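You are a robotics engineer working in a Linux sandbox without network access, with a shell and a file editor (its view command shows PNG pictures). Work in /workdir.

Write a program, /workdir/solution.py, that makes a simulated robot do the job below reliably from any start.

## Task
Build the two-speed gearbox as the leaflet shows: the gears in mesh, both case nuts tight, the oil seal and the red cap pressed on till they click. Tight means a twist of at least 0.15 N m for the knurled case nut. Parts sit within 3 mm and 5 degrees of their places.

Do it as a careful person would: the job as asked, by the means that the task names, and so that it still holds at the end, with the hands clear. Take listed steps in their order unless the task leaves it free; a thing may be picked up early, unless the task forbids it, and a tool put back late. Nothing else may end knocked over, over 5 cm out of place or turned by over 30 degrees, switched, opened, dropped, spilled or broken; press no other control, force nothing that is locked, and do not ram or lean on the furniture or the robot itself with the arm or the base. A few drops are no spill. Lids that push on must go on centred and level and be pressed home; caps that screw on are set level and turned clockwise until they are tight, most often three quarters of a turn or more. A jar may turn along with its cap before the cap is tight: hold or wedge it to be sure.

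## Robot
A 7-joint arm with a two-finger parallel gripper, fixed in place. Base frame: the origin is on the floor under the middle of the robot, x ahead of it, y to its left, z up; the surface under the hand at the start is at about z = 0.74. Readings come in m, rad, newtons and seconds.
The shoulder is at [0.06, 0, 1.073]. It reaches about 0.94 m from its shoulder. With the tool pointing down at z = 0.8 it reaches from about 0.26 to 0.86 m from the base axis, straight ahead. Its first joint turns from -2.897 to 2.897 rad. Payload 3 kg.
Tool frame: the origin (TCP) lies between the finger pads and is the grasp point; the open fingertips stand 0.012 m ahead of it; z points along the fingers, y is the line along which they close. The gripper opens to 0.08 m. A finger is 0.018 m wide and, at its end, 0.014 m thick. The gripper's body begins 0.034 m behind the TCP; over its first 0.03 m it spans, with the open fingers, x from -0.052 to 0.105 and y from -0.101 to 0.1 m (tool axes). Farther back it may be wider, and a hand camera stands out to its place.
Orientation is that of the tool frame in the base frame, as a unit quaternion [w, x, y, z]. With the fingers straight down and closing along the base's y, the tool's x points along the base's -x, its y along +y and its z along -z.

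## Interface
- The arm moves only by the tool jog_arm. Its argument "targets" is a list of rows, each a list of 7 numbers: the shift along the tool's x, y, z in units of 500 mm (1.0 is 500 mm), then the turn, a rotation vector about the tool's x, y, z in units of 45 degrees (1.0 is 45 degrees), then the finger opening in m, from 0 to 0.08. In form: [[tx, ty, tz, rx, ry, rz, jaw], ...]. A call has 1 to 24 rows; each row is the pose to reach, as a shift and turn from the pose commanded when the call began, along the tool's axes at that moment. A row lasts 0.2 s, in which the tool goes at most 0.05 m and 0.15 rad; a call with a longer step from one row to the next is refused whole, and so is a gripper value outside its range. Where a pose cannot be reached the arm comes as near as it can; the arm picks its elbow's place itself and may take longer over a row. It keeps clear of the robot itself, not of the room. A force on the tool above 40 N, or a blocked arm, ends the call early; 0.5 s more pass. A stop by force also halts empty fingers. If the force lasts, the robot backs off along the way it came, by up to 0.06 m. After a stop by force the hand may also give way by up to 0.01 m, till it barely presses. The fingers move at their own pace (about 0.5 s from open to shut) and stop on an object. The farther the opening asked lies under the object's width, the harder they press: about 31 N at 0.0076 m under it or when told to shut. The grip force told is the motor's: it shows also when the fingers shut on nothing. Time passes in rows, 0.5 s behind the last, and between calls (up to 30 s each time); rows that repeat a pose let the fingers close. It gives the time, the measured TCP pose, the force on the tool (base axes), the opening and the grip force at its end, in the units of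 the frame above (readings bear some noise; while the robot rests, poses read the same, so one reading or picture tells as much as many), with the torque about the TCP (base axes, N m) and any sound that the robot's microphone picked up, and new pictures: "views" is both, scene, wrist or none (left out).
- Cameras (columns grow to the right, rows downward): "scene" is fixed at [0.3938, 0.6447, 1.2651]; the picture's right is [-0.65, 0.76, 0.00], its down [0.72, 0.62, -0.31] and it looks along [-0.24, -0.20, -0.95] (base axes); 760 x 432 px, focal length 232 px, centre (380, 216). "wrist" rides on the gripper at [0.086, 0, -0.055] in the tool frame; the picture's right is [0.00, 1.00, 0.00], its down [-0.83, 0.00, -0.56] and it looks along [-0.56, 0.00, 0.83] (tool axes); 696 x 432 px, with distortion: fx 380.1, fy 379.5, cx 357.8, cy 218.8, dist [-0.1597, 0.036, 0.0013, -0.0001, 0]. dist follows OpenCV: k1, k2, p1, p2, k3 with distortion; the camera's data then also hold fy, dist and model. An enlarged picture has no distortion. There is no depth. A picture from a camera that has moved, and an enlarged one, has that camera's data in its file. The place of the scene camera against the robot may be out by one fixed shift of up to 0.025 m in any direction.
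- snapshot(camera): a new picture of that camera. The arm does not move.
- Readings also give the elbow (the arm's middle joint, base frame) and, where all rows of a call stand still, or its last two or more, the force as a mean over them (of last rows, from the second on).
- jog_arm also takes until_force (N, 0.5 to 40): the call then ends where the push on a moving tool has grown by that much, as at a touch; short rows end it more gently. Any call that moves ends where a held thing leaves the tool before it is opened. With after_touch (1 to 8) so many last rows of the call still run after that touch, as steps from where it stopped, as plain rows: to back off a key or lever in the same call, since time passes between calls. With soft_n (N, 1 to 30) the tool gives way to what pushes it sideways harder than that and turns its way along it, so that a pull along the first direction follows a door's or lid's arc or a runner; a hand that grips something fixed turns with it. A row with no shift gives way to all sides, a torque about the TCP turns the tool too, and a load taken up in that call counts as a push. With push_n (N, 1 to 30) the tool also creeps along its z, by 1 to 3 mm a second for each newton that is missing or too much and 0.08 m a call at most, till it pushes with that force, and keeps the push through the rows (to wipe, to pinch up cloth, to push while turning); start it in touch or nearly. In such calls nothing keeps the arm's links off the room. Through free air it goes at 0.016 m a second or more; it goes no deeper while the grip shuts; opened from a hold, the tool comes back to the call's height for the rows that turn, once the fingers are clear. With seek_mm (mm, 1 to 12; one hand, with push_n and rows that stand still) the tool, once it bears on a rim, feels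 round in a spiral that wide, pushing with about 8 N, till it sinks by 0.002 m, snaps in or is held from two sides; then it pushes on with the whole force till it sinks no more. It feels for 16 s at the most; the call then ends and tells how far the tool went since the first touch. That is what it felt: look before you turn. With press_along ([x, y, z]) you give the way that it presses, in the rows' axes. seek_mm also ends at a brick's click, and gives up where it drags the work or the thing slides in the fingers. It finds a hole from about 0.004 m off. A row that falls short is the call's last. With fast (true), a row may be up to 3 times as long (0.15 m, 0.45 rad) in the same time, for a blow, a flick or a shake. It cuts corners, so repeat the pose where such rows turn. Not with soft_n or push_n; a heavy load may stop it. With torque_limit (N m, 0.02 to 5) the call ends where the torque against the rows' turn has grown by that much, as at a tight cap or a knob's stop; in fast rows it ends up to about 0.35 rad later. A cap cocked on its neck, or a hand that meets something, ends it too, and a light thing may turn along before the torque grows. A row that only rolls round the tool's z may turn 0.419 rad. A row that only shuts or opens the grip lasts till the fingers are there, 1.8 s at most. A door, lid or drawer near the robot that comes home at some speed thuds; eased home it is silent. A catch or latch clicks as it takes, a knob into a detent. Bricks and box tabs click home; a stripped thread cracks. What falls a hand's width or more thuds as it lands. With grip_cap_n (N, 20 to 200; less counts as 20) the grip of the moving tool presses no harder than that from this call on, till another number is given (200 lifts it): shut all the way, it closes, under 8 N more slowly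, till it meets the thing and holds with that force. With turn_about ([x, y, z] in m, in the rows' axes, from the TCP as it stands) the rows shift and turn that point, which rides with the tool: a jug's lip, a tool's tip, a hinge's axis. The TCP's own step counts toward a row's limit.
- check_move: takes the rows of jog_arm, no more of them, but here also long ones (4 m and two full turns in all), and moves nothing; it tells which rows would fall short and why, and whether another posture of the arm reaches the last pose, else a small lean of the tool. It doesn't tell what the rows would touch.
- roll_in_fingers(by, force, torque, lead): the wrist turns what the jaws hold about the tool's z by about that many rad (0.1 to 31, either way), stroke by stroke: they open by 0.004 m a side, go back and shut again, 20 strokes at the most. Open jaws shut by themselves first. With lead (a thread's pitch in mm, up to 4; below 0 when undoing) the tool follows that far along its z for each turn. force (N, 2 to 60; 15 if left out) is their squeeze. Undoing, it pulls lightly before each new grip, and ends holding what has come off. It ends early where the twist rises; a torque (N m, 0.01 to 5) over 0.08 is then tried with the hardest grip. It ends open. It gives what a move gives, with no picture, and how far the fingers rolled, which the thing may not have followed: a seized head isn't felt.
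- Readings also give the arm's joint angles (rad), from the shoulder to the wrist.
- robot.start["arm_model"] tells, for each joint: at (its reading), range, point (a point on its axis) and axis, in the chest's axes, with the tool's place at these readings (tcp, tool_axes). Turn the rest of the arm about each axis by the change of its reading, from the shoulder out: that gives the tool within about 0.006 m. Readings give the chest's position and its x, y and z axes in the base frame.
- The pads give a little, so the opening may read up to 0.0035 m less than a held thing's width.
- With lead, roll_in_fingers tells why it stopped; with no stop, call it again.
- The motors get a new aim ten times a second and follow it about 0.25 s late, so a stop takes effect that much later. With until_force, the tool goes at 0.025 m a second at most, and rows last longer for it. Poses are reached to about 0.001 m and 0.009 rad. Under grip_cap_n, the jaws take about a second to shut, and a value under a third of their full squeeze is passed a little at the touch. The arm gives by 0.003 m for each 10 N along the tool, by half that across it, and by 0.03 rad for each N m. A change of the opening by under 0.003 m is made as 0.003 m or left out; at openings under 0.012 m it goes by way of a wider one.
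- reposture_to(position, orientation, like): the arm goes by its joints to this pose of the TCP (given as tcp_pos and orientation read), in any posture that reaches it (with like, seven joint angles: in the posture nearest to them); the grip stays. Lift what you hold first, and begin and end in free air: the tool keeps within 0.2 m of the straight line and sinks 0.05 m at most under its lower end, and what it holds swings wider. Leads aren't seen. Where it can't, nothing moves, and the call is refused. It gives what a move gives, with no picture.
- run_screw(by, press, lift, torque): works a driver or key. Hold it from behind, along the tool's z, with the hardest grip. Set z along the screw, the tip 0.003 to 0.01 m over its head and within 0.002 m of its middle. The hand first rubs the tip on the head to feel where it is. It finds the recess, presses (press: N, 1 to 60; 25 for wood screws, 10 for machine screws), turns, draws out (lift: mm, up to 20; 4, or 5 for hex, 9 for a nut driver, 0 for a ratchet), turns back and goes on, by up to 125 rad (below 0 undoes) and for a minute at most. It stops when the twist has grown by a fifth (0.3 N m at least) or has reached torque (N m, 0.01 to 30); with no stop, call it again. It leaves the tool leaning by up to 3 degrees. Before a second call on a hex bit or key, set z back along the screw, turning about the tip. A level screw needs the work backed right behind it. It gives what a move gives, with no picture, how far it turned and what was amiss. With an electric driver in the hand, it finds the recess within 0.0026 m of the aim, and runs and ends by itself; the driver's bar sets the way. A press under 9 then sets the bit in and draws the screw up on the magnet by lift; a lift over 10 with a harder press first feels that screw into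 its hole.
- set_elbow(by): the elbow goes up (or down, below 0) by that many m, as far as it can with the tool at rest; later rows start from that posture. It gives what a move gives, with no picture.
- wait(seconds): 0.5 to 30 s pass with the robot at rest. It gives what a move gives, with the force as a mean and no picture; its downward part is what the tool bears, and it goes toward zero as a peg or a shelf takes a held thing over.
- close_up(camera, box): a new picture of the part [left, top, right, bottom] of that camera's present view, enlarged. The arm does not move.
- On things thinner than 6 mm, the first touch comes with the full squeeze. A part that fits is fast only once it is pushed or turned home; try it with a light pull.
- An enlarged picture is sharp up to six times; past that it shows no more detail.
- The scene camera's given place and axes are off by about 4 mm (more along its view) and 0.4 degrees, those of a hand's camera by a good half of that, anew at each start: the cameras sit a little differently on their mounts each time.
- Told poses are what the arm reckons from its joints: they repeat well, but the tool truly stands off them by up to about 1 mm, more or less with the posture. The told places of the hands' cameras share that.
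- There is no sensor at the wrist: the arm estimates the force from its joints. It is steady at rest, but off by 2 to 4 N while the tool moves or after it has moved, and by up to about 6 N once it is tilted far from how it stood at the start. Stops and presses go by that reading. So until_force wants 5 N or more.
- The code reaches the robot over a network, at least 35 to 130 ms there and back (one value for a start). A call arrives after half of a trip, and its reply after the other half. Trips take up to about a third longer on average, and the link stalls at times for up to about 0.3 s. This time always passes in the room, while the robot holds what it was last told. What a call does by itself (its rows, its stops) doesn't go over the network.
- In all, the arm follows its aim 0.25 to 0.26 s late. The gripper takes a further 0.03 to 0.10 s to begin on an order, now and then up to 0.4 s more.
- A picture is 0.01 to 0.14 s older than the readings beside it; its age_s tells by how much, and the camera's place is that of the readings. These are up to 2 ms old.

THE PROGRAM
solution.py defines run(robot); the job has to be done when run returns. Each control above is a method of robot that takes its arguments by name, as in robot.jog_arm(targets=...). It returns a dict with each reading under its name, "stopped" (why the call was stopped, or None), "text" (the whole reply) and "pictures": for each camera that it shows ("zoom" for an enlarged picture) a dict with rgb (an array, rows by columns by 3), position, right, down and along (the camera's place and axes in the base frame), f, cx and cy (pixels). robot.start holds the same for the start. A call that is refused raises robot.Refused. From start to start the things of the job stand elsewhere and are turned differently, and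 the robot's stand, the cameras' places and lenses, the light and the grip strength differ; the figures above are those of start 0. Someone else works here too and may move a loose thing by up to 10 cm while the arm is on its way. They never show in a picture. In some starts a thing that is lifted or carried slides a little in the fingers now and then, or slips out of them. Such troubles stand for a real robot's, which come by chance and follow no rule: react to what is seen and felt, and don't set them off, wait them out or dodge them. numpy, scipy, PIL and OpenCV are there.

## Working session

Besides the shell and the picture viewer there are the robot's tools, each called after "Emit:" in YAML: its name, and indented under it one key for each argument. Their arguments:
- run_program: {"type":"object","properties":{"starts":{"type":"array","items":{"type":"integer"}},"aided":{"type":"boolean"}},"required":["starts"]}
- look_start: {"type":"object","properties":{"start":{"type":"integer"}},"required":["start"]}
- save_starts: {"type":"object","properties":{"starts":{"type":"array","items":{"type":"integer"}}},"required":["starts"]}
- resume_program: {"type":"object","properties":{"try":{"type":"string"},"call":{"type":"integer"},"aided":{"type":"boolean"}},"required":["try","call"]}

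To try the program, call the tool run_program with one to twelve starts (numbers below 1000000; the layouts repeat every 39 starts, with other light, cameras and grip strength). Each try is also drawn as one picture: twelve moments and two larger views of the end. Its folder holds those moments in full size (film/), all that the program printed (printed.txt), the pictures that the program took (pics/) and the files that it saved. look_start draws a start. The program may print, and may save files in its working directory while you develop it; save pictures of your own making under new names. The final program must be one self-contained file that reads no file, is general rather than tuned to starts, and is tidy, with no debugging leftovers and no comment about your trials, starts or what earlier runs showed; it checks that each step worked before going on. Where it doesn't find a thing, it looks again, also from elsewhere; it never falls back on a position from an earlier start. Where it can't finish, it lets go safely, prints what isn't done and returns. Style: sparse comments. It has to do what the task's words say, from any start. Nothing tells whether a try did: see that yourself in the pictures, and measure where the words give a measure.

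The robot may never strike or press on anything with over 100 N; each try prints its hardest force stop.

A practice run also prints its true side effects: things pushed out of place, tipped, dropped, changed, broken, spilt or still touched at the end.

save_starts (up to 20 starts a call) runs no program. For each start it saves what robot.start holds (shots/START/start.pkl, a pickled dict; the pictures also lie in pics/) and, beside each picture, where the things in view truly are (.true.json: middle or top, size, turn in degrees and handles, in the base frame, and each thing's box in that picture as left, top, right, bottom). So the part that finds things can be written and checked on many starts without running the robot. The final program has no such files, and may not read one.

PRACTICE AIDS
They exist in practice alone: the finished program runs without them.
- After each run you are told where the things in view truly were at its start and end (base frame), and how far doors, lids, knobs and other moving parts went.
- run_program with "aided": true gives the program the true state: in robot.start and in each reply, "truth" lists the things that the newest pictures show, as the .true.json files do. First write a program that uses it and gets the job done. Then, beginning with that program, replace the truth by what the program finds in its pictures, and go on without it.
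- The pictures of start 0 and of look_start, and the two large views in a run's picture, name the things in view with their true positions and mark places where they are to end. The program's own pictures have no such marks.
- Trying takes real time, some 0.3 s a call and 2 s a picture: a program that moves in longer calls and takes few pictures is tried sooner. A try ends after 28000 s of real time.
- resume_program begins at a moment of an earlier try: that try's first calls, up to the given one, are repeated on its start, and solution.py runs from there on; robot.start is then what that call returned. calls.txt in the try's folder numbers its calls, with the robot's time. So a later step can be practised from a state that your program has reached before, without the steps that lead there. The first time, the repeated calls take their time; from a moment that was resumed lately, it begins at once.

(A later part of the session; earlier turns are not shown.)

Emit:
run_program:
  starts: [2,9,17,18,28,7]

```text
start 2: the program ran to its end; ended at 1366 s after 789 calls; force stops 0; side effects: none; picture: runs/036_start2/film.png
truly, at the start (base frame, m): gearbox case middle [0.571, 0.284, 0.787], turned -45.0 degrees; ball bearing middle [0.3, 0.389, 0.754], turned -47.0 degrees; ball bearing middle [0.481, 0.411, 0.753], turned 166.0 degrees; long main shaft middle [0.351, 0.437, 0.791], turned -47.0 degrees; short lay shaft middle [0.245, 0.367, 0.768], turned -103.0 degrees; large gear middle [0.764, 0.14, 0.753], turned -41.0 degrees; small pinion middle [0.737, 0.281, 0.75], turned -5.0 degrees; black selector ring middle [0.828, -0.061, 0.751], turned -31.0 degrees; bronze spacer middle [0.712, 0.173, 0.755], turned -177.0 degrees;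 large brass gear middle [0.856, 0.16, 0.753], turned -56.0 degrees; small brass gear middle [0.871, -0.001, 0.753], turned -45.0 degrees; thrust washer middle [0.776, 0.016, 0.758], turned -45.0 degrees; brass dowel middle [0.482, 0.35, 0.751], turned -142.0 degrees; brass dowel middle [0.416, 0.442, 0.76], turned 19.0 degrees; green case gasket middle [0.244, 0.497, 0.758], turned -47.0 degrees; gearbox cover middle [0.347, 0.576, 0.773], turned -41.0 degrees
truly, at the end (base frame, m): gearbox case middle [0.571, 0.283, 0.787], turned -47.0 degrees; green case gasket middle [0.571, 0.284, 0.785], turned -46.0 degrees; gearbox cover middle [0.57, 0.283, 0.809], turned -47.0 degrees; chain sprocket middle [0.557, 0.297, 0.84], turned 103.0 degrees; knurled case nut middle [0.61, 0.241, 0.828], turned 31.0 degrees; knurled case nut middle [0.531, 0.326, 0.828], turned 94.0 degrees; red shaft cap middle [0.557, 0.297, 0.851], turned -67.0 degrees; gearbox shaft board middle [0.345, 0.494, 0.75], turned -47.0 degrees; gear board middle [0.73, 0.069, 0.748], turned -45.0 degrees; gearbox leaflet middle [0.799, 0.436, 0.873], turned -46.0 degrees
786 ==== state 20  t=1362 cpu=183 | 3 troubles

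start 9: the program ran to its end; ended at 1247 s after 704 calls; force stops 0; side effects: none; picture: runs/036_start9/film.png
truly, at the start (base frame, m): gearbox case middle [0.211, 0.634, 0.787], turned -8.0 degrees; ball bearing middle [0.004, 0.722, 0.751], turned -101.0 degrees; ball bearing middle [-0.071, 0.723, 0.751], turned 82.0 degrees; long main shaft middle [-0.017, 0.53, 0.791], turned 0.0 degrees; short lay shaft middle [0.043, 0.406, 0.768], turned 120.0 degrees; large gear middle [0.334, 0.437, 0.753], turned 95.0 degrees; small pinion middle [0.536, 0.432, 0.753], turned 177.0 degrees; black selector ring middle [0.415, 0.458, 0.755], turned -164.0 degrees; bronze spacer middle [0.602, 0.558, 0.755], turned -178.0 degrees; large brass gear middle [0.593, 0.654, 0.753], turned -170.0 degrees; small brass gear middle [0.498, 0.543, 0.753], turned 102.0 degrees; thrust washer middle [0.546, 0.561, 0.758], turned 1.0 degrees; green case gasket middle [-0.134, 0.493, 0.758], turned 0.0 degrees; gearbox cover middle [-0.172, 0.668, 0.773], turned 178.0 degrees; chain sprocket middle [0.397, 0.663, 0.753], turned 176.0 degrees; knurled case nut middle [0.101, 0.661, 0.751], turned -86.0 degrees
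truly, at the end (base frame, m): gearbox case middle [0.211, 0.633, 0.787], turned -8.0 degrees; green case gasket middle [0.211, 0.633, 0.785], turned -8.0 degrees; gearbox cover middle [0.211, 0.633, 0.809], turned -8.0 degrees; chain sprocket middle [0.192, 0.636, 0.84], turned -150.0 degrees; knurled case nut middle [0.154, 0.642, 0.828], turned 141.0 degrees; knurled case nut middle [0.269, 0.625, 0.828], turned 9.0 degrees; red shaft cap middle [0.192, 0.636, 0.851], turned -133.0 degrees; gearbox shaft board middle [-0.062, 0.565, 0.75], turned 0.0 degrees; gear board middle [0.475, 0.565, 0.748], turned 1.0 degrees; gearbox leaflet middle [0.222, 0.867, 0.873], turned 1.0 degrees
701 ==== state 20  t=1243 cpu=173 | 0 troubles

start 17: the program ran to its end; ended at 1350 s after 745 calls; force stops 0; side effects: none; picture: runs/036_start17/film.png
truly, at the start (base frame, m): gearbox case middle [0.536, 0.32, 0.787], turned -45.0 degrees; ball bearing middle [0.236, 0.397, 0.754], turned -55.0 degrees; ball bearing middle [0.443, 0.533, 0.754], turned 137.0 degrees; long main shaft middle [0.293, 0.437, 0.791], turned -55.0 degrees; short lay shaft middle [0.157, 0.371, 0.748], turned 139.0 degrees; large gear middle [0.52, 0.155, 0.751], turned -104.0 degrees; small pinion middle [0.597, -0.02, 0.75], turned 32.0 degrees; black selector ring middle [0.67, 0.049, 0.755], turned -67.0 degrees; bronze spacer middle [0.634, 0.273, 0.751], turned 46.0 degrees; large brass gear middle [0.66, 0.173, 0.753], turned 46.0 degrees; small brass gear middle [0.788, 0.025, 0.753], turned -107.0 degrees; thrust washer middle [0.741, 0.051, 0.758], turned -45.0 degrees; brass dowel middle [0.406, 0.342, 0.751], turned 153.0 degrees; green case gasket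 middle [0.195, 0.511, 0.758], turned -55.0 degrees; gearbox cover middle [0.34, 0.617, 0.773], turned 180.0 degrees; chain sprocket middle [0.747, 0.238, 0.753], turned -157.0 degrees
truly, at the end (base frame, m): gearbox case middle [0.536, 0.318, 0.787], turned -45.0 degrees; green case gasket middle [0.536, 0.318, 0.785], turned -45.0 degrees; gearbox cover middle [0.536, 0.318, 0.809], turned -44.0 degrees; chain sprocket middle [0.522, 0.332, 0.84], turned -136.0 degrees; knurled case nut middle [0.577, 0.277, 0.828], turned -122.0 degrees; knurled case nut middle [0.495, 0.359, 0.828], turned 156.0 degrees; red shaft cap middle [0.522, 0.332, 0.851], turned 166.0 degrees; gearbox shaft board middle [0.296, 0.494, 0.75], turned -55.0 degrees; gear board middle [0.695, 0.104, 0.748], turned -45.0 degrees; gearbox leaflet middle [0.764, 0.476, 0.873], turned -46.0 degrees
742 ==== state 20  t=1345 cpu=161 | 1 troubles

start 18: the program ran to its end; ended at 2221 s after 1316 calls; force stops 0; side effects: none; picture: runs/036_start18/film.png
truly, at the start (base frame, m): gearbox case middle [0.489, -0.213, 0.787], turned 87.0 degrees; ball bearing middle [0.365, 0.016, 0.754], turned -92.0 degrees; ball bearing middle [0.356, 0.057, 0.754], turned -141.0 degrees; long main shaft middle [0.435, 0.013, 0.791], turned -92.0 degrees; short lay shaft middle [0.438, -0.082, 0.777], turned 2.0 degrees; large gear middle [0.424, -0.626, 0.751], turned -144.0 degrees; black selector ring middle [0.636, -0.518, 0.755], turned 59.0 degrees; bronze spacer middle [0.44, -0.437, 0.755], turned 160.0 degrees; large brass gear middle [0.55, -0.394, 0.753], turned -171.0 degrees; small brass gear middle [0.421, -0.512, 0.753], turned 18.0 degrees; thrust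 washer middle [0.51, -0.538, 0.758], turned -90.0 degrees; brass dowel middle [0.396, -0.041, 0.76], turned 68.0 degrees; brass dowel middle [0.629, -0.07, 0.744], turned -89.0 degrees; green case gasket middle [0.403, 0.132, 0.758], turned -92.0 degrees; gearbox cover middle [0.593, 0.121, 0.773], turned -42.0 degrees; chain sprocket middle [0.668, -0.386, 0.752], turned -87.0 degrees
truly, at the end (base frame, m): gearbox case middle [0.489, -0.213, 0.787], turned 87.0 degrees; long main shaft middle [0.488, -0.233, 0.811], turned -123.0 degrees; short lay shaft middle [0.49, -0.194, 0.799], turned -3.0 degrees; large gear middle [0.488, -0.233, 0.786], turned -111.0 degrees; black selector ring middle [0.488, -0.233, 0.797], turned 117.0 degrees; large brass gear middle [0.488, -0.233, 0.807], turned -168.0 degrees; small brass gear middle [0.49, -0.194, 0.807], turned 57.0 degrees; thrust washer middle [0.488, -0.232, 0.813], turned -65.0 degrees; brass dowel middle [0.536, -0.198, 0.785], turned 53.0 degrees; brass dowel middle [0.409, -0.382, 0.753], turned -92.0 degrees; green case gasket middle [0.403, 0.132, 0.758], turned -92.0 degrees; gearbox cover middle [0.593, 0.121, 0.773], turned -42.0 degrees; chain sprocket middle [0.669, -0.386, 0.752], turned -88.0 degrees; knurled case nut middle [0.569, -0.085, 0.755], turned -141.0 degrees; green oil seal middle [0.36, -0.47, 0.75], turned 125.0 degrees; red shaft cap middle [0.644, -0.289, 0.746], turned 107.0 degrees
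<run_path>.Trouble: the dowel is not fitted | 18 troubles

start 28: the program ran to its end; ended at 1156 s after 693 calls; force stops 0; side effects: none; picture: runs/036_start28/film.png
truly, at the start (base frame, m): gearbox case middle [0.538, -0.318, 0.787], turned -88.0 degrees; ball bearing middle [0.357, -0.129, 0.751], turned 165.0 degrees; ball bearing middle [0.55, -0.165, 0.754], turned 106.0 degrees; long main shaft middle [0.48, -0.06, 0.791], turned -91.0 degrees; short lay shaft middle [0.703, 0.056, 0.748], turned -102.0 degrees; large gear middle [0.362, -0.562, 0.753], turned 71.0 degrees; small pinion middle [0.493, -0.681, 0.753], turned -84.0 degrees; black selector ring middle [0.406, -0.705, 0.755], turned -51.0 degrees; bronze spacer middle [0.642, -0.552, 0.755], turned -36.0 degrees; large brass gear middle [0.635, -0.628, 0.753], turned 20.0 degrees; small brass gear middle [0.529, -0.56, 0.753], turned -173.0 degrees; brass dowel middle [0.516, -0.03, 0.76], turned -45.0 degrees; brass dowel middle [0.652, -0.138, 0.76], turned 74.0 degrees; green case gasket middle [0.446, 0.058, 0.758], turned -91.0 degrees; gearbox cover middle [0.593, 0.054, 0.773], turned -91.0 degrees; chain sprocket middle [0.642, -0.487, 0.753], turned -41.0 degrees
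truly, at the end (base frame, m): gearbox case middle [0.538, -0.318, 0.787], turned -88.0 degrees; long main shaft middle [0.537, -0.298, 0.811], turned -118.0 degrees; green case gasket middle [0.538, -0.318, 0.785], turned -88.0 degrees; gearbox cover middle [0.538, -0.318, 0.809], turned -88.0 degrees; chain sprocket middle [0.642, -0.487, 0.753], turned -41.0 degrees; knurled case nut middle [0.54, -0.376, 0.828], turned 80.0 degrees; knurled case nut middle [0.536, -0.26, 0.828], turned -72.0 degrees; green oil seal middle [0.594, -0.699, 0.753], turned -176.0 degrees; red shaft cap middle [0.55, -0.616, 0.755], turned -172.0 degrees; gear board middle [0.505, -0.567, 0.748], turned -89.0 degrees
<run_path>.Trouble: the seal is not fitted | 16 troubles

start 7: the program ran to its end; ended at 2439 s after 1492 calls; force stops 0; side effects: none; picture: runs/036_start7/film.png
truly, at the start (base frame, m): gearbox case middle [0.478, -0.106, 0.787], turned 90.0 degrees; ball bearing middle [0.608, 0.043, 0.754], turned -92.0 degrees; ball bearing middle [0.471, 0.027, 0.753], turned -142.0 degrees; long main shaft middle [0.487, 0.136, 0.791], turned -90.0 degrees; short lay shaft middle [0.668, 0.055, 0.777], turned -1.0 degrees; large gear middle [0.359, -0.269, 0.752], turned -23.0 degrees; small pinion middle [0.64, -0.399, 0.753], turned 159.0 degrees; black selector ring middle [0.596, -0.514, 0.755], turned -94.0 degrees; large brass gear middle [0.51, -0.268, 0.753], turned -90.0 degrees; small brass gear middle [0.359, -0.413, 0.751], turned -39.0 degrees; thrust washer middle [0.51, -0.438, 0.758], turned -90.0 degrees; brass dowel middle [0.373, 0.146, 0.76], turned 129.0 degrees; brass dowel middle [0.662, 0.123, 0.76], turned -88.0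 degrees; green case gasket middle [0.45, 0.253, 0.758], turned -90.0 degrees; gearbox cover middle [0.663, 0.262, 0.773], turned 165.0 degrees; chain sprocket middle [0.583, -0.29, 0.753], turned 146.0 degrees
truly, at the end (base frame, m): gearbox case middle [0.478, -0.106, 0.787], turned 90.0 degrees; ball bearing middle [0.478, -0.086, 0.775], turned -133.0 degrees; long main shaft middle [0.478, -0.125, 0.811], turned -120.0 degrees; short lay shaft middle [0.478, -0.087, 0.799], turned -17.0 degrees; large gear middle [0.478, -0.125, 0.786], turned 49.0 degrees; small pinion middle [0.478, -0.086, 0.786], turned -76.0 degrees; large brass gear middle [0.478, -0.125, 0.807], turned -69.0 degrees; small brass gear middle [0.478, -0.087, 0.807], turned 43.0 degrees; brass dowel middle [0.42, -0.364, 0.753], turned 27.0 degrees; green case gasket middle [0.45, 0.253, 0.758], turned -90.0 degrees; gearbox cover middle [0.663, 0.262, 0.773], turned 165.0 degrees; chain sprocket middle [0.583, -0.29, 0.753], turned 146.0 degrees; knurled case nut middle [0.522, 0.053, 0.755], turned -144.0 degrees; knurled case nut middle [0.602, 0.127, 0.755], turned 42.0 degrees; red shaft cap middle [0.501, -0.343, 0.755], turned -114.0 degrees; gear board middle [0.515, -0.368, 0.748], turned -90.0 degrees
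<run_path>.Trouble: the dowel is not fitted | 17 troubles
```

```bash
cd /workdir; cat > dev/last.sh <<'E'
#!/bin/bash
# last.sh BATCH START [lines] [skip]: the log from the last state on
f=/workdir/runs/$1_start$2/lines.txt;n=$(grep -n "==== state" $f | tail -1 | cut -d: -f1)
tail -n +$n $f | grep -v "touch$\|case#.* 0\.[4-9]\|\[jog_arm\] stopped.*left the tool\|untwist" | tail -n +${4:-1} | cut -c1-${W:-105} | head -${3:-25}
E
chmod +x dev/last.sh; for s in 18 7; do echo == $s; dev/last.sh 036 $s 30; done; echo == 28; dev/last.sh 036 28 10
```

```text
== 18
362 ==== state 12 dowel t=624 cpu=110
364 inspect#79 dowel 0.79 [628.8 -69.9 744.1] tilt 90
367 gripped dowel 6.70 8 27.80
370 held#80 dowel 0.83 -0.04 0.93 0.10 | 0.3 0.2 -0.0
374 set down dowel 90.07 0.26
379 inspect#81 dowel 0.85 [ 430.5 -361.7  753. ] tilt 90
383 gripped dowel 7.00 8 27.90
386 held#82 dowel 0.84 -0.03 -0.20 -0.17 | -1.5 -0.2 -1.7
389 set down dowel 0.04 40.40
394 inspect#83 dowel 0.89 [ 430.2 -362.   760. ] tilt 0
397 gripped dowel 7.00 8 28.20
400 held#84 dowel 0.77 0.26 -0.24 -0.51 | -0.3 0.5 0.5
403 set down dowel 0.32 0.57
408 inspect#85 dowel 0.86 [ 429.8 -361.6  760. ] tilt 0
411 gripped dowel 8.10 8 27.80
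414 held#86 dowel 0.89 0.39 0.01 -0.06 | -0.0 0.1 0.7
417 set down dowel 0.07 0.16
422 inspect#87 dowel 0.85 [ 430.6 -361.5  760. ] tilt 0
425 gripped dowel 7.80 8 27.90
428 held#88 dowel 0.88 -0.15 0.15 0.08 | 0.1 0.6 -0.4
431 set down dowel 0.29 0.47
436 inspect#89 dowel 0.85 [ 430.2 -361.8  760. ] tilt 0
439 gripped dowel 7.80 8 28.30
442 held#90 dowel 0.88 0.38 -0.19 -0.12 | 0.2 -0.1 0.0
445 set down dowel 0.22 0.23
450 inspect#91 dowel 0.87 [ 429.8 -362.3  760. ] tilt 0
453 gripped dowel 7.80 8 27.90
456 held#92 dowel 0.88 0.37 -0.53 -0.05 | -0.0 0.1 0.3
459 set down dowel 0.11 0.23
461 TROUBLE the dowel could not be taken
== 7
334 ==== state 12 dowel t=591 cpu=120
336 inspect#75 dowel 0.88 [372.6 145.2 760. ] tilt 0
339 gripped dowel 7.00 8 33.80
342 held#76 dowel 0.74 0.29 -0.17 -0.65 | 0.4 0.0 0.6
345 set down dowel 0.08 0.26
350 inspect#77 dowel 0.82 [ 497.4 -257.5  760. ] tilt 0
353 gripped dowel 7.30 8 34.00
356 held#78 dowel 0.74 0.06 -1.23 -0.19 | 0.3 -1.2 -1.6
359 set down dowel 0.34 0.98
364 inspect#79 dowel 0.82 [ 497.7 -255.4  760. ] tilt 0
367 gripped dowel 7.20 8 34.40
370 held#80 dowel 0.75 0.38 -0.30 -0.70 | 0.1 -0.5 -1.2
373 set down dowel 0.23 0.46
378 inspect#81 dowel 0.82 [ 497.5 -255.9  760. ] tilt 0
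381 gripped dowel 7.00 8 33.70
384 held#82 dowel 0.78 0.73 -0.45 -0.99 | 0.4 -0.3 0.3
387 set down dowel 0.18 0.62
392 inspect#83 dowel 0.81 [ 497.  -256.5  760. ] tilt 0
395 gripped dowel 7.00 8 34.00
398 held#84 dowel 0.73 0.41 -0.09 -0.85 | 0.3 -0.6 -0.7
401 set down dowel 0.15 0.36
406 inspect#85 dowel 0.82 [ 497.2 -256.2  760. ] tilt 0
409 gripped dowel 7.20 8 33.90
412 held#86 dowel 0.74 0.41 -0.11 -1.02 | 0.5 -0.7 -0.9
415 set down dowel 0.15 0.57
420 inspect#87 dowel 0.82 [ 497.6 -256.4  760. ] tilt 0
423 gripped dowel 7.20 8 34.10
426 held#88 dowel 0.74 0.26 -0.17 -0.77 | 0.6 -0.3 0.9
429 set down dowel 0.13 0.32
431 TROUBLE the dowel could not be taken
== 28
626 ==== state 17 seal t=1088 cpu=114
628 inspect#116 seal 0.82 [ 594.2 -699.2  753. ] tilt 0
628 TROUBLE there is no grip on the seal
632 inspect#117 seal 0.82 [ 594. -699.  753.] tilt 0
632 TROUBLE there is no grip on the seal
636 inspect#118 seal 0.81 [ 594. -699.  753.] tilt 0
636 TROUBLE there is no grip on the seal
640 inspect#119 seal 0.81 [ 594. -699.  753.] tilt 0
640 TROUBLE there is no grip on the seal
644 inspect#120 seal 0.81 [ 594. -699.  753.] tilt 0
```

```bash
cd /workdir; ls; wc -l src/*.py
```

```text
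bak
dev
final.py
mk.py
pics
runs
shots
solution.py
src
start0
t_truth.py
tools_montage.py
v
Added: rummage (part on gearbox), presence (edges x colour), untwist, dev/final.py (final run()), DROPS=.. SPAN=.. env for mk.py emulates drops; rummageNNN.pkl dumps. dev/mkstate.py resumes at later call.
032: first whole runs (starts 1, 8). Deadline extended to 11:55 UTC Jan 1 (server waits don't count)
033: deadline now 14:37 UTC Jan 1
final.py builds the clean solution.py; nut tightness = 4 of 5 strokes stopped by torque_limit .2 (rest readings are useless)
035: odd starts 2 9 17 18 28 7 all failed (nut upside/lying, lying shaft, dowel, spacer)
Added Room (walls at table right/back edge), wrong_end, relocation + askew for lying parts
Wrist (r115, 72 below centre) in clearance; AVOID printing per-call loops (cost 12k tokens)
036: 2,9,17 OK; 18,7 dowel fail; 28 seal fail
    94 src/a_geom.py
   171 src/b_shape.py
   127 src/c_parts.py
   192 src/d_arm.py
   240 src/e_view.py
   306 src/f_bench.py
    87 src/g_plan.py
   497 src/h_job.py
   336 src/i_build.py
  2050 total
```

```bash
cd /workdir; cat src/g_plan.py src/d_arm.py
```

```text
# ---------------------------------------------------------------- room for the hand

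@functools.cache
def hand_boxes(opening):
    """The hand as boxes in the tool frame: their low and high corners, and points all over them."""
    half = opening / 2
    finger = [((-9, half, -2), (9, half + 14.5, TIP)), ((-10, half + 1, -14), (10, half + 20, -2)), ((-10.5, half + 2, -34), (10.5, half + 27, -14))]
    boxes = finger + [((a[0], -b[1], a[2]), (b[0], -a[1], b[2])) for a, b in finger] + [
        ((-19, -101, -100), (19, 101, -34)), ((-52, -22, -100), (-19, 22, -45.5)), ((19, -17, -100), (70, 17, -68)),
        ((70, -17, -100), (102.7, 17, -57)), ((84, -17, -57), (95, 17, -50)), ((-55, -55, -260), (55, 55, -100))]
    low, high = np.array(boxes, float).transpose(1, 0, 2)
    shares = np.array(list(itertools.product((0, 0.5, 1), (0, 0.5, 1), (0, 1))))
    return low, high, (low[:, None] + shares * (high - low)[:, None]).reshape(-1, 3)


def clearance(tool, opening, things, most=6.0):
    """The least gap between the hand or the wrist and the things, up to most."""
    low, high, corners = hand_boxes(round(opening))
    wrist = wrist_centre(tool) - WRIST_DEPTH * UP
    for thing in things:
        if thing.middle[2] + thing.shape.extent > wrist[2]:
            way = thing.skin - wrist
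            most = np.maximum(np.hypot(way[:, 0], way[:, 1]) - WRIST_RADIUS, -way[:, 2]).min(initial=most)
        relative = inv(tool) @ thing.pose
        middle = apply(relative, thing.shape.middle)
        if thing.name != "leaflet" and np.maximum(low - middle, middle - high).max(1).min() > thing.shape.extent + most:
            continue
        if thing.shape.solid(apply(inv(relative), corners), -4.0 if thing.name == "leaflet" else 0.0).any():
            return -1.0
        points = apply(relative, thing.shape.skin)
        points = points[(points[:, 2] < TIP + most) & (np.abs(points[:, :2]).max(1) < 110), None]
        most = np.maximum(low - points, points - high).max(-1).min(initial=most)
    return most


def headroom(tool, opening, boards):
    """The height of the hand's lowest point over the table or a board."""
    corners = apply(tool, hand_boxes(round(opening))[2])
    return float((corners[:, 2] - ground(boards, corners, 1.5)).min())


@dataclass
class Grip:
    """A tool pose in a part's frame, with the width held and the opening on the way there."""
    local: np.ndarray
    width: float
    opening: float
    cost: float


def bearing_length(local, kind, at):
    """How much of the part's side lies on the finger pads."""
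    heights = np.linspace(*kind.span, 41)
    line = apply(inv(local), np.c_[np.tile(at, (41, 1)), heights])
    return np.ptp(heights) * np.mean((np.abs(line[:, 0]) < 8.8) & (line[:, 2] < TIP - 0.3) & (line[:, 2] > -7))


def grips_on(part, boards, pitches, heights):
    """Grips that the arm reaches; pitches are against the part's axis. Where there is little to hold, the fingertips touch the ground."""
    kind = KINDS[part.name]
    for (at, yaw, width), pitch, height in itertools.product(kind.grips, pitches, heights):
        tool = part.pose @ hand((*at, height), yaw, pitch)
        if tool[2, 2] > -0.55 or abs(tool[2, 1]) > 0.45 or not reachable(tool):
            continue
        room = headroom(tool, width + 8, boards)
        for floor_gap in (1.1, 0.0):
            lift = max(0.0, floor_gap - room)
            local = inv(part.pose) @ shifted(tool, lift * UP)
            length = bearing_length(local, kind, at)
            if length >= 5 or room > 1.1:
                break
        if length >= min(3.2, 0.6 * np.ptp(kind.span)) and abs(apply(inv(local), (*at, height))[1]) < 1.2:
            yield Grip(local, width, width, 0.15 * lift + 3 * abs(tool[2, 1]) + 4 / min(length, 8))


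def with_opening(grip, part, things, boards):
    """The grip with the widest opening that is clear on the way down, or None."""
    tool = part.pose @ grip.local
    floor_gap = min(1.1, headroom(tool, grip.width + 8, boards))
    for spare in (12, 8, 5):
        opening = min(80.0, grip.width + spare)
        gap = min(clearance(tool @ pose((0, 0, -back)), opening, things) for back in (0, 25))
        if gap > 1.0 and headroom(tool, opening, boards) > floor_gap - 0.5 and clearance(tool, opening, [part]) > 0.3:
            return Grip(grip.local, grip.width, opening, grip.cost + 0.25 * (6 - gap) + 0.06 * (12 - spare))
    return None


# ---------------------------------------------------------------- the arm

SHOULDER = np.array([60.0, 0.0, 1073.0])
UPPER_ARM, FOREARM, TIP = 326.6, 392.8, 12.0
WRIST_RADIUS, WRIST_DEPTH = 115.0, 72.0
CAMERA_TILT = np.arctan2(0.5627, 0.8267)
CAMERA = pose([85.8, 0, -55.0], np.c_[[0, 1, 0], [-np.cos(CAMERA_TILT), 0, -np.sin(CAMERA_TILT)],
                                      [-np.sin(CAMERA_TILT), 0, np.cos(CAMERA_TILT)]])
FLIP = pose(rotation=np.diag([1.0, -1.0, -1.0]))
ROLL_RANGE = (-3.45, 1.88)
HAND_HULL = np.array([(x * u, y * v, z) for x, y, z in ((10, 55, TIP), (19, 101, -34), (19, 101, -100), (55, 55, -100), (55, 55, -260))
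                      for u in (1, -1) for v in (1, -1)] + [(103, y, z) for y in (17, -17) for z in (-50, -100)])


def azimuth(point):
    return heading(np.asarray(point) - SHOULDER)


def hand(position, yaw, pitch=0.0):
    """Tool pose with the fingers down and the camera toward yaw; pitch lifts the camera's side."""
    return pose(position, (spin(yaw) @ FLIP)[:3, :3] @ rot([0, pitch, 0]))


def lean_and_yaw(T):
    lean = between(-UP, T[:3, 2])
    return rotvec(lean), heading(lean.T @ T[:3, 0])


def wrist_centre(T):
    flange = T[:3, 3] - 207 * T[:3, 2]
    return flange - 88 * unit(between(-UP, T[:3, 2]) @ direction(azimuth(flange)))


def wrist_hull(T):
    return wrist_centre(T) + WRIST_RADIUS * np.array([(1, 0, 0), (0, 1, 0), (-1, 0, 0), (0, -1, 0), (0, 0, 0)]) - WRIST_DEPTH * UP


def wrist_roll(T):
    """About what the last joint reads at this tool pose."""
    middle = np.mean(ROLL_RANGE)
    return middle + wrap(azimuth(wrist_centre(T)) - lean_and_yaw(T)[1] + PI - middle)


class Room:
    """The table's outline, once it has been seen. Walls may stand at its ends and behind it."""
    table, half = np.eye(4), np.array([np.inf, np.inf])

    @classmethod
    def inset(cls, points):
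        """How far the points keep within the table's outline."""
        return float((cls.half - np.abs(apply(inv(cls.table), points)[..., :2])).min())

    @classmethod
    def way_off(cls, T, margin):
        """The shift that keeps the hand and the wrist that far from the walls."""
        points = apply(inv(cls.table), np.vstack([apply(T, HAND_HULL), wrist_hull(T)]))
        right, back = np.maximum(0, points[:, :2].max(0) + margin - cls.half)
        left = max(0, margin - cls.half[0] - points[:, 0].min())
        return cls.table[:3, :3] @ (left - right, -back, 0)


def reachable(T, stretch=706.0):
    wrist = wrist_centre(T) - SHOULDER
    span, outward = norm(wrist), unit(wrist * (1, 1, 0))
    if not (240 < span < stretch and ROLL_RANGE[0] < wrist_roll(T) < ROLL_RANGE[1]):
        return False
    if wrist[2] + SHOULDER[2] < TABLE + 125 or Room.way_off(T, 5).any():
        return False
    forearm = angle_between(wrist, UP) + np.arccos((span ** 2 + FOREARM ** 2 - UPPER_ARM ** 2) / (2 * span * FOREARM)) + 0.21
    return PI - np.arctan2(T[:3, 2] @ outward, -T[2, 2]) - forearm > -0.42


def aimed_at(point, distance, yaw, slant):
    """Tool pose whose camera, on the side yaw and slant from the vertical, looks at point."""
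    T = hand((0, 0, 0), yaw, CAMERA_TILT - slant)
    camera = T @ CAMERA
    return shifted(T, point - camera[:3, 2] * distance - camera[:3, 3])


def upright_arm(T):
    """The tool pose shifted to where the upper arm stands upright."""
    for _ in range(3):
        T = shifted(T, SHOULDER + 380 * direction(azimuth(wrist_centre(T))) + 60 * UP - wrist_centre(T))
    return T


def sweep(a, b, step):
    """Poses from a to b that turn the wrist the way its joint allows."""
    (lean_a, yaw_a), (lean_b, yaw_b) = lean_and_yaw(a), lean_and_yaw(b)
    turn = wrap(azimuth(wrist_centre(b)) - azimuth(wrist_centre(a))) - wrist_roll(b) + wrist_roll(a)
    turn += wrap(yaw_b - yaw_a - turn)
    count = max(1, int(np.ceil(max(norm(b[:3, 3] - a[:3, 3]) / step, np.hypot(turn, norm(lean_b - lean_a)) / 0.13))))
    return [pose(a[:3, 3] + f * (b[:3, 3] - a[:3, 3]), rot(lean_a + f * (lean_b - lean_a)) @ hand((0, 0, 0), yaw_a + f * turn)[:3, :3])
            for f in np.arange(count + 1) / count]


def steps_between(a, b, step):
    count = int(np.ceil(max(norm(b[:3, 3] - a[:3, 3]) / step, norm(rotvec(inv(a) @ b)) / 0.14, 1) - 1e-6))
    return [blend(a, b, k / count) for k in range(1, count + 1)]


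class Trouble(Exception):
    """A step did not go as planned."""


MISHAPS = (Trouble, ValueError, IndexError, cv2.error)


class Arm:
    """Moves the tool to poses in the base frame, keeping track of the commanded pose."""

    def __init__(self, robot):
        self.robot, self.reply = robot, robot.start
        self.aim, self.jaw = self.tool, 80.0
        self.clicked = self.dropped = False

    @property
    def tool(self):
        w, x, y, z = self.reply["orientation"]
        return pose(1000 * np.array(self.reply["tcp_pos"]), Rotation.from_quat([x, y, z, w]).as_matrix())

    @property
    def width(self):
        return 1000 * self.reply["grip_width"]

    @property
    def lag(self):
        return self.aim[:3, 3] - self.tool[:3, 3]

    def rows(self, poses, jaws):
        steps = [inv(self.aim) @ T for T in poses]
        return [[*map(float, s[:3, 3] / 500), *map(float, rotvec(s) / (PI / 4)), float(np.clip(jaw / 1000, 0, 0.08))]
                for s, jaw in zip(steps, jaws)]

    def send(self, poses, pressing=False, jaws=None, **options):
        """One call through the poses; tells whether it got to the last."""
        line = [self.aim] + list(poses)
        try:
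            self.reply = self.robot.jog_arm(targets=self.rows(poses, jaws or [self.jaw] * len(poses)), **options)
        except self.robot.Refused as refusal:
            raise Trouble(f"a move was refused ({refusal})") from refusal
        here, text = self.tool, self.reply["text"]
        self.clicked |= any("heard" in words and ("snap" in words or "click" in words) for words in text.splitlines())
        self.dropped |= "left the tool" in text
        if "on the row's line" in text:
            fine = [blend(a, b, f) for a, b in zip(line, line[1:]) for f in np.linspace(0, 1, 21)]
            self.aim = min(fine, key=lambda T: apart(T, here))
        elif self.reply["stopped"] or "out of reach" in text:
            self.aim = here
        else:
            self.aim = poses[-1]
            if not pressing:
                self.catch_up()
        return not self.reply["stopped"] and ("out of reach" not in text or apart(here, poses[-1]) < 3)

    def catch_up(self):
        """A lag beyond the arm's own slack means that the commanded pose is misjudged."""
        shift, turn = -self.lag, rotvec(self.tool @ inv(self.aim))
        shift *= max(0.0, 1 - 1.0 / (norm(shift) + 1e-9))
        turn *= max(0.0, 1 - 0.010 / (norm(turn) + 1e-9))
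        self.aim = pose(self.aim[:3, 3] + shift, rot(turn) @ self.aim[:3, :3])

    def follow(self, poses, step=48.0, rest=1, **options):
        """Goes through the poses in rows of at most that step; tells whether it got to the last."""
        poses, misses = poses + poses[-1:] * rest, 0
        while True:
            poses = [T for a, b in zip([self.aim] + poses, poses) for T in steps_between(a, b, step)]
            count = min(len(poses), 24)
            count = next((k for k in range(count) if norm(rotvec(inv(self.aim) @ poses[k])) > 2.9), count)
            arrived = self.send(poses[:count], **options)
            poses, misses = poses[count:], misses + (not arrived)
            if not poses or self.reply["stopped"] or misses > 1:
                return arrived and not poses

    @property
    def twisted(self):
        return abs(self.reply["joint angles"][2]) > 1.3

    def untwist(self):
        """Turns the upper arm back about its own length; while it stands upright, the tool hardly moves."""
        like, (x, y, z, w) = list(self.reply["joint angles"]), Rotation.from_matrix(self.aim[:3, :3]).as_quat()
        like[:3] = float(wrap(like[0] + like[2])), 0.0, 0.0
        with contextlib.suppress(self.robot.Refused):
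            self.reply = self.robot.reposture_to(position=list(self.aim[:3, 3] / 1000), orientation=[w, x, y, z], like=like)
            self.catch_up()
        note("untwist", np.round(like, 2), np.round(self.reply["joint angles"], 2), self.lag)

    def grip(self, opening):
        self.jaw, self.dropped = opening, False
        self.send([self.aim], pressing=True)
```

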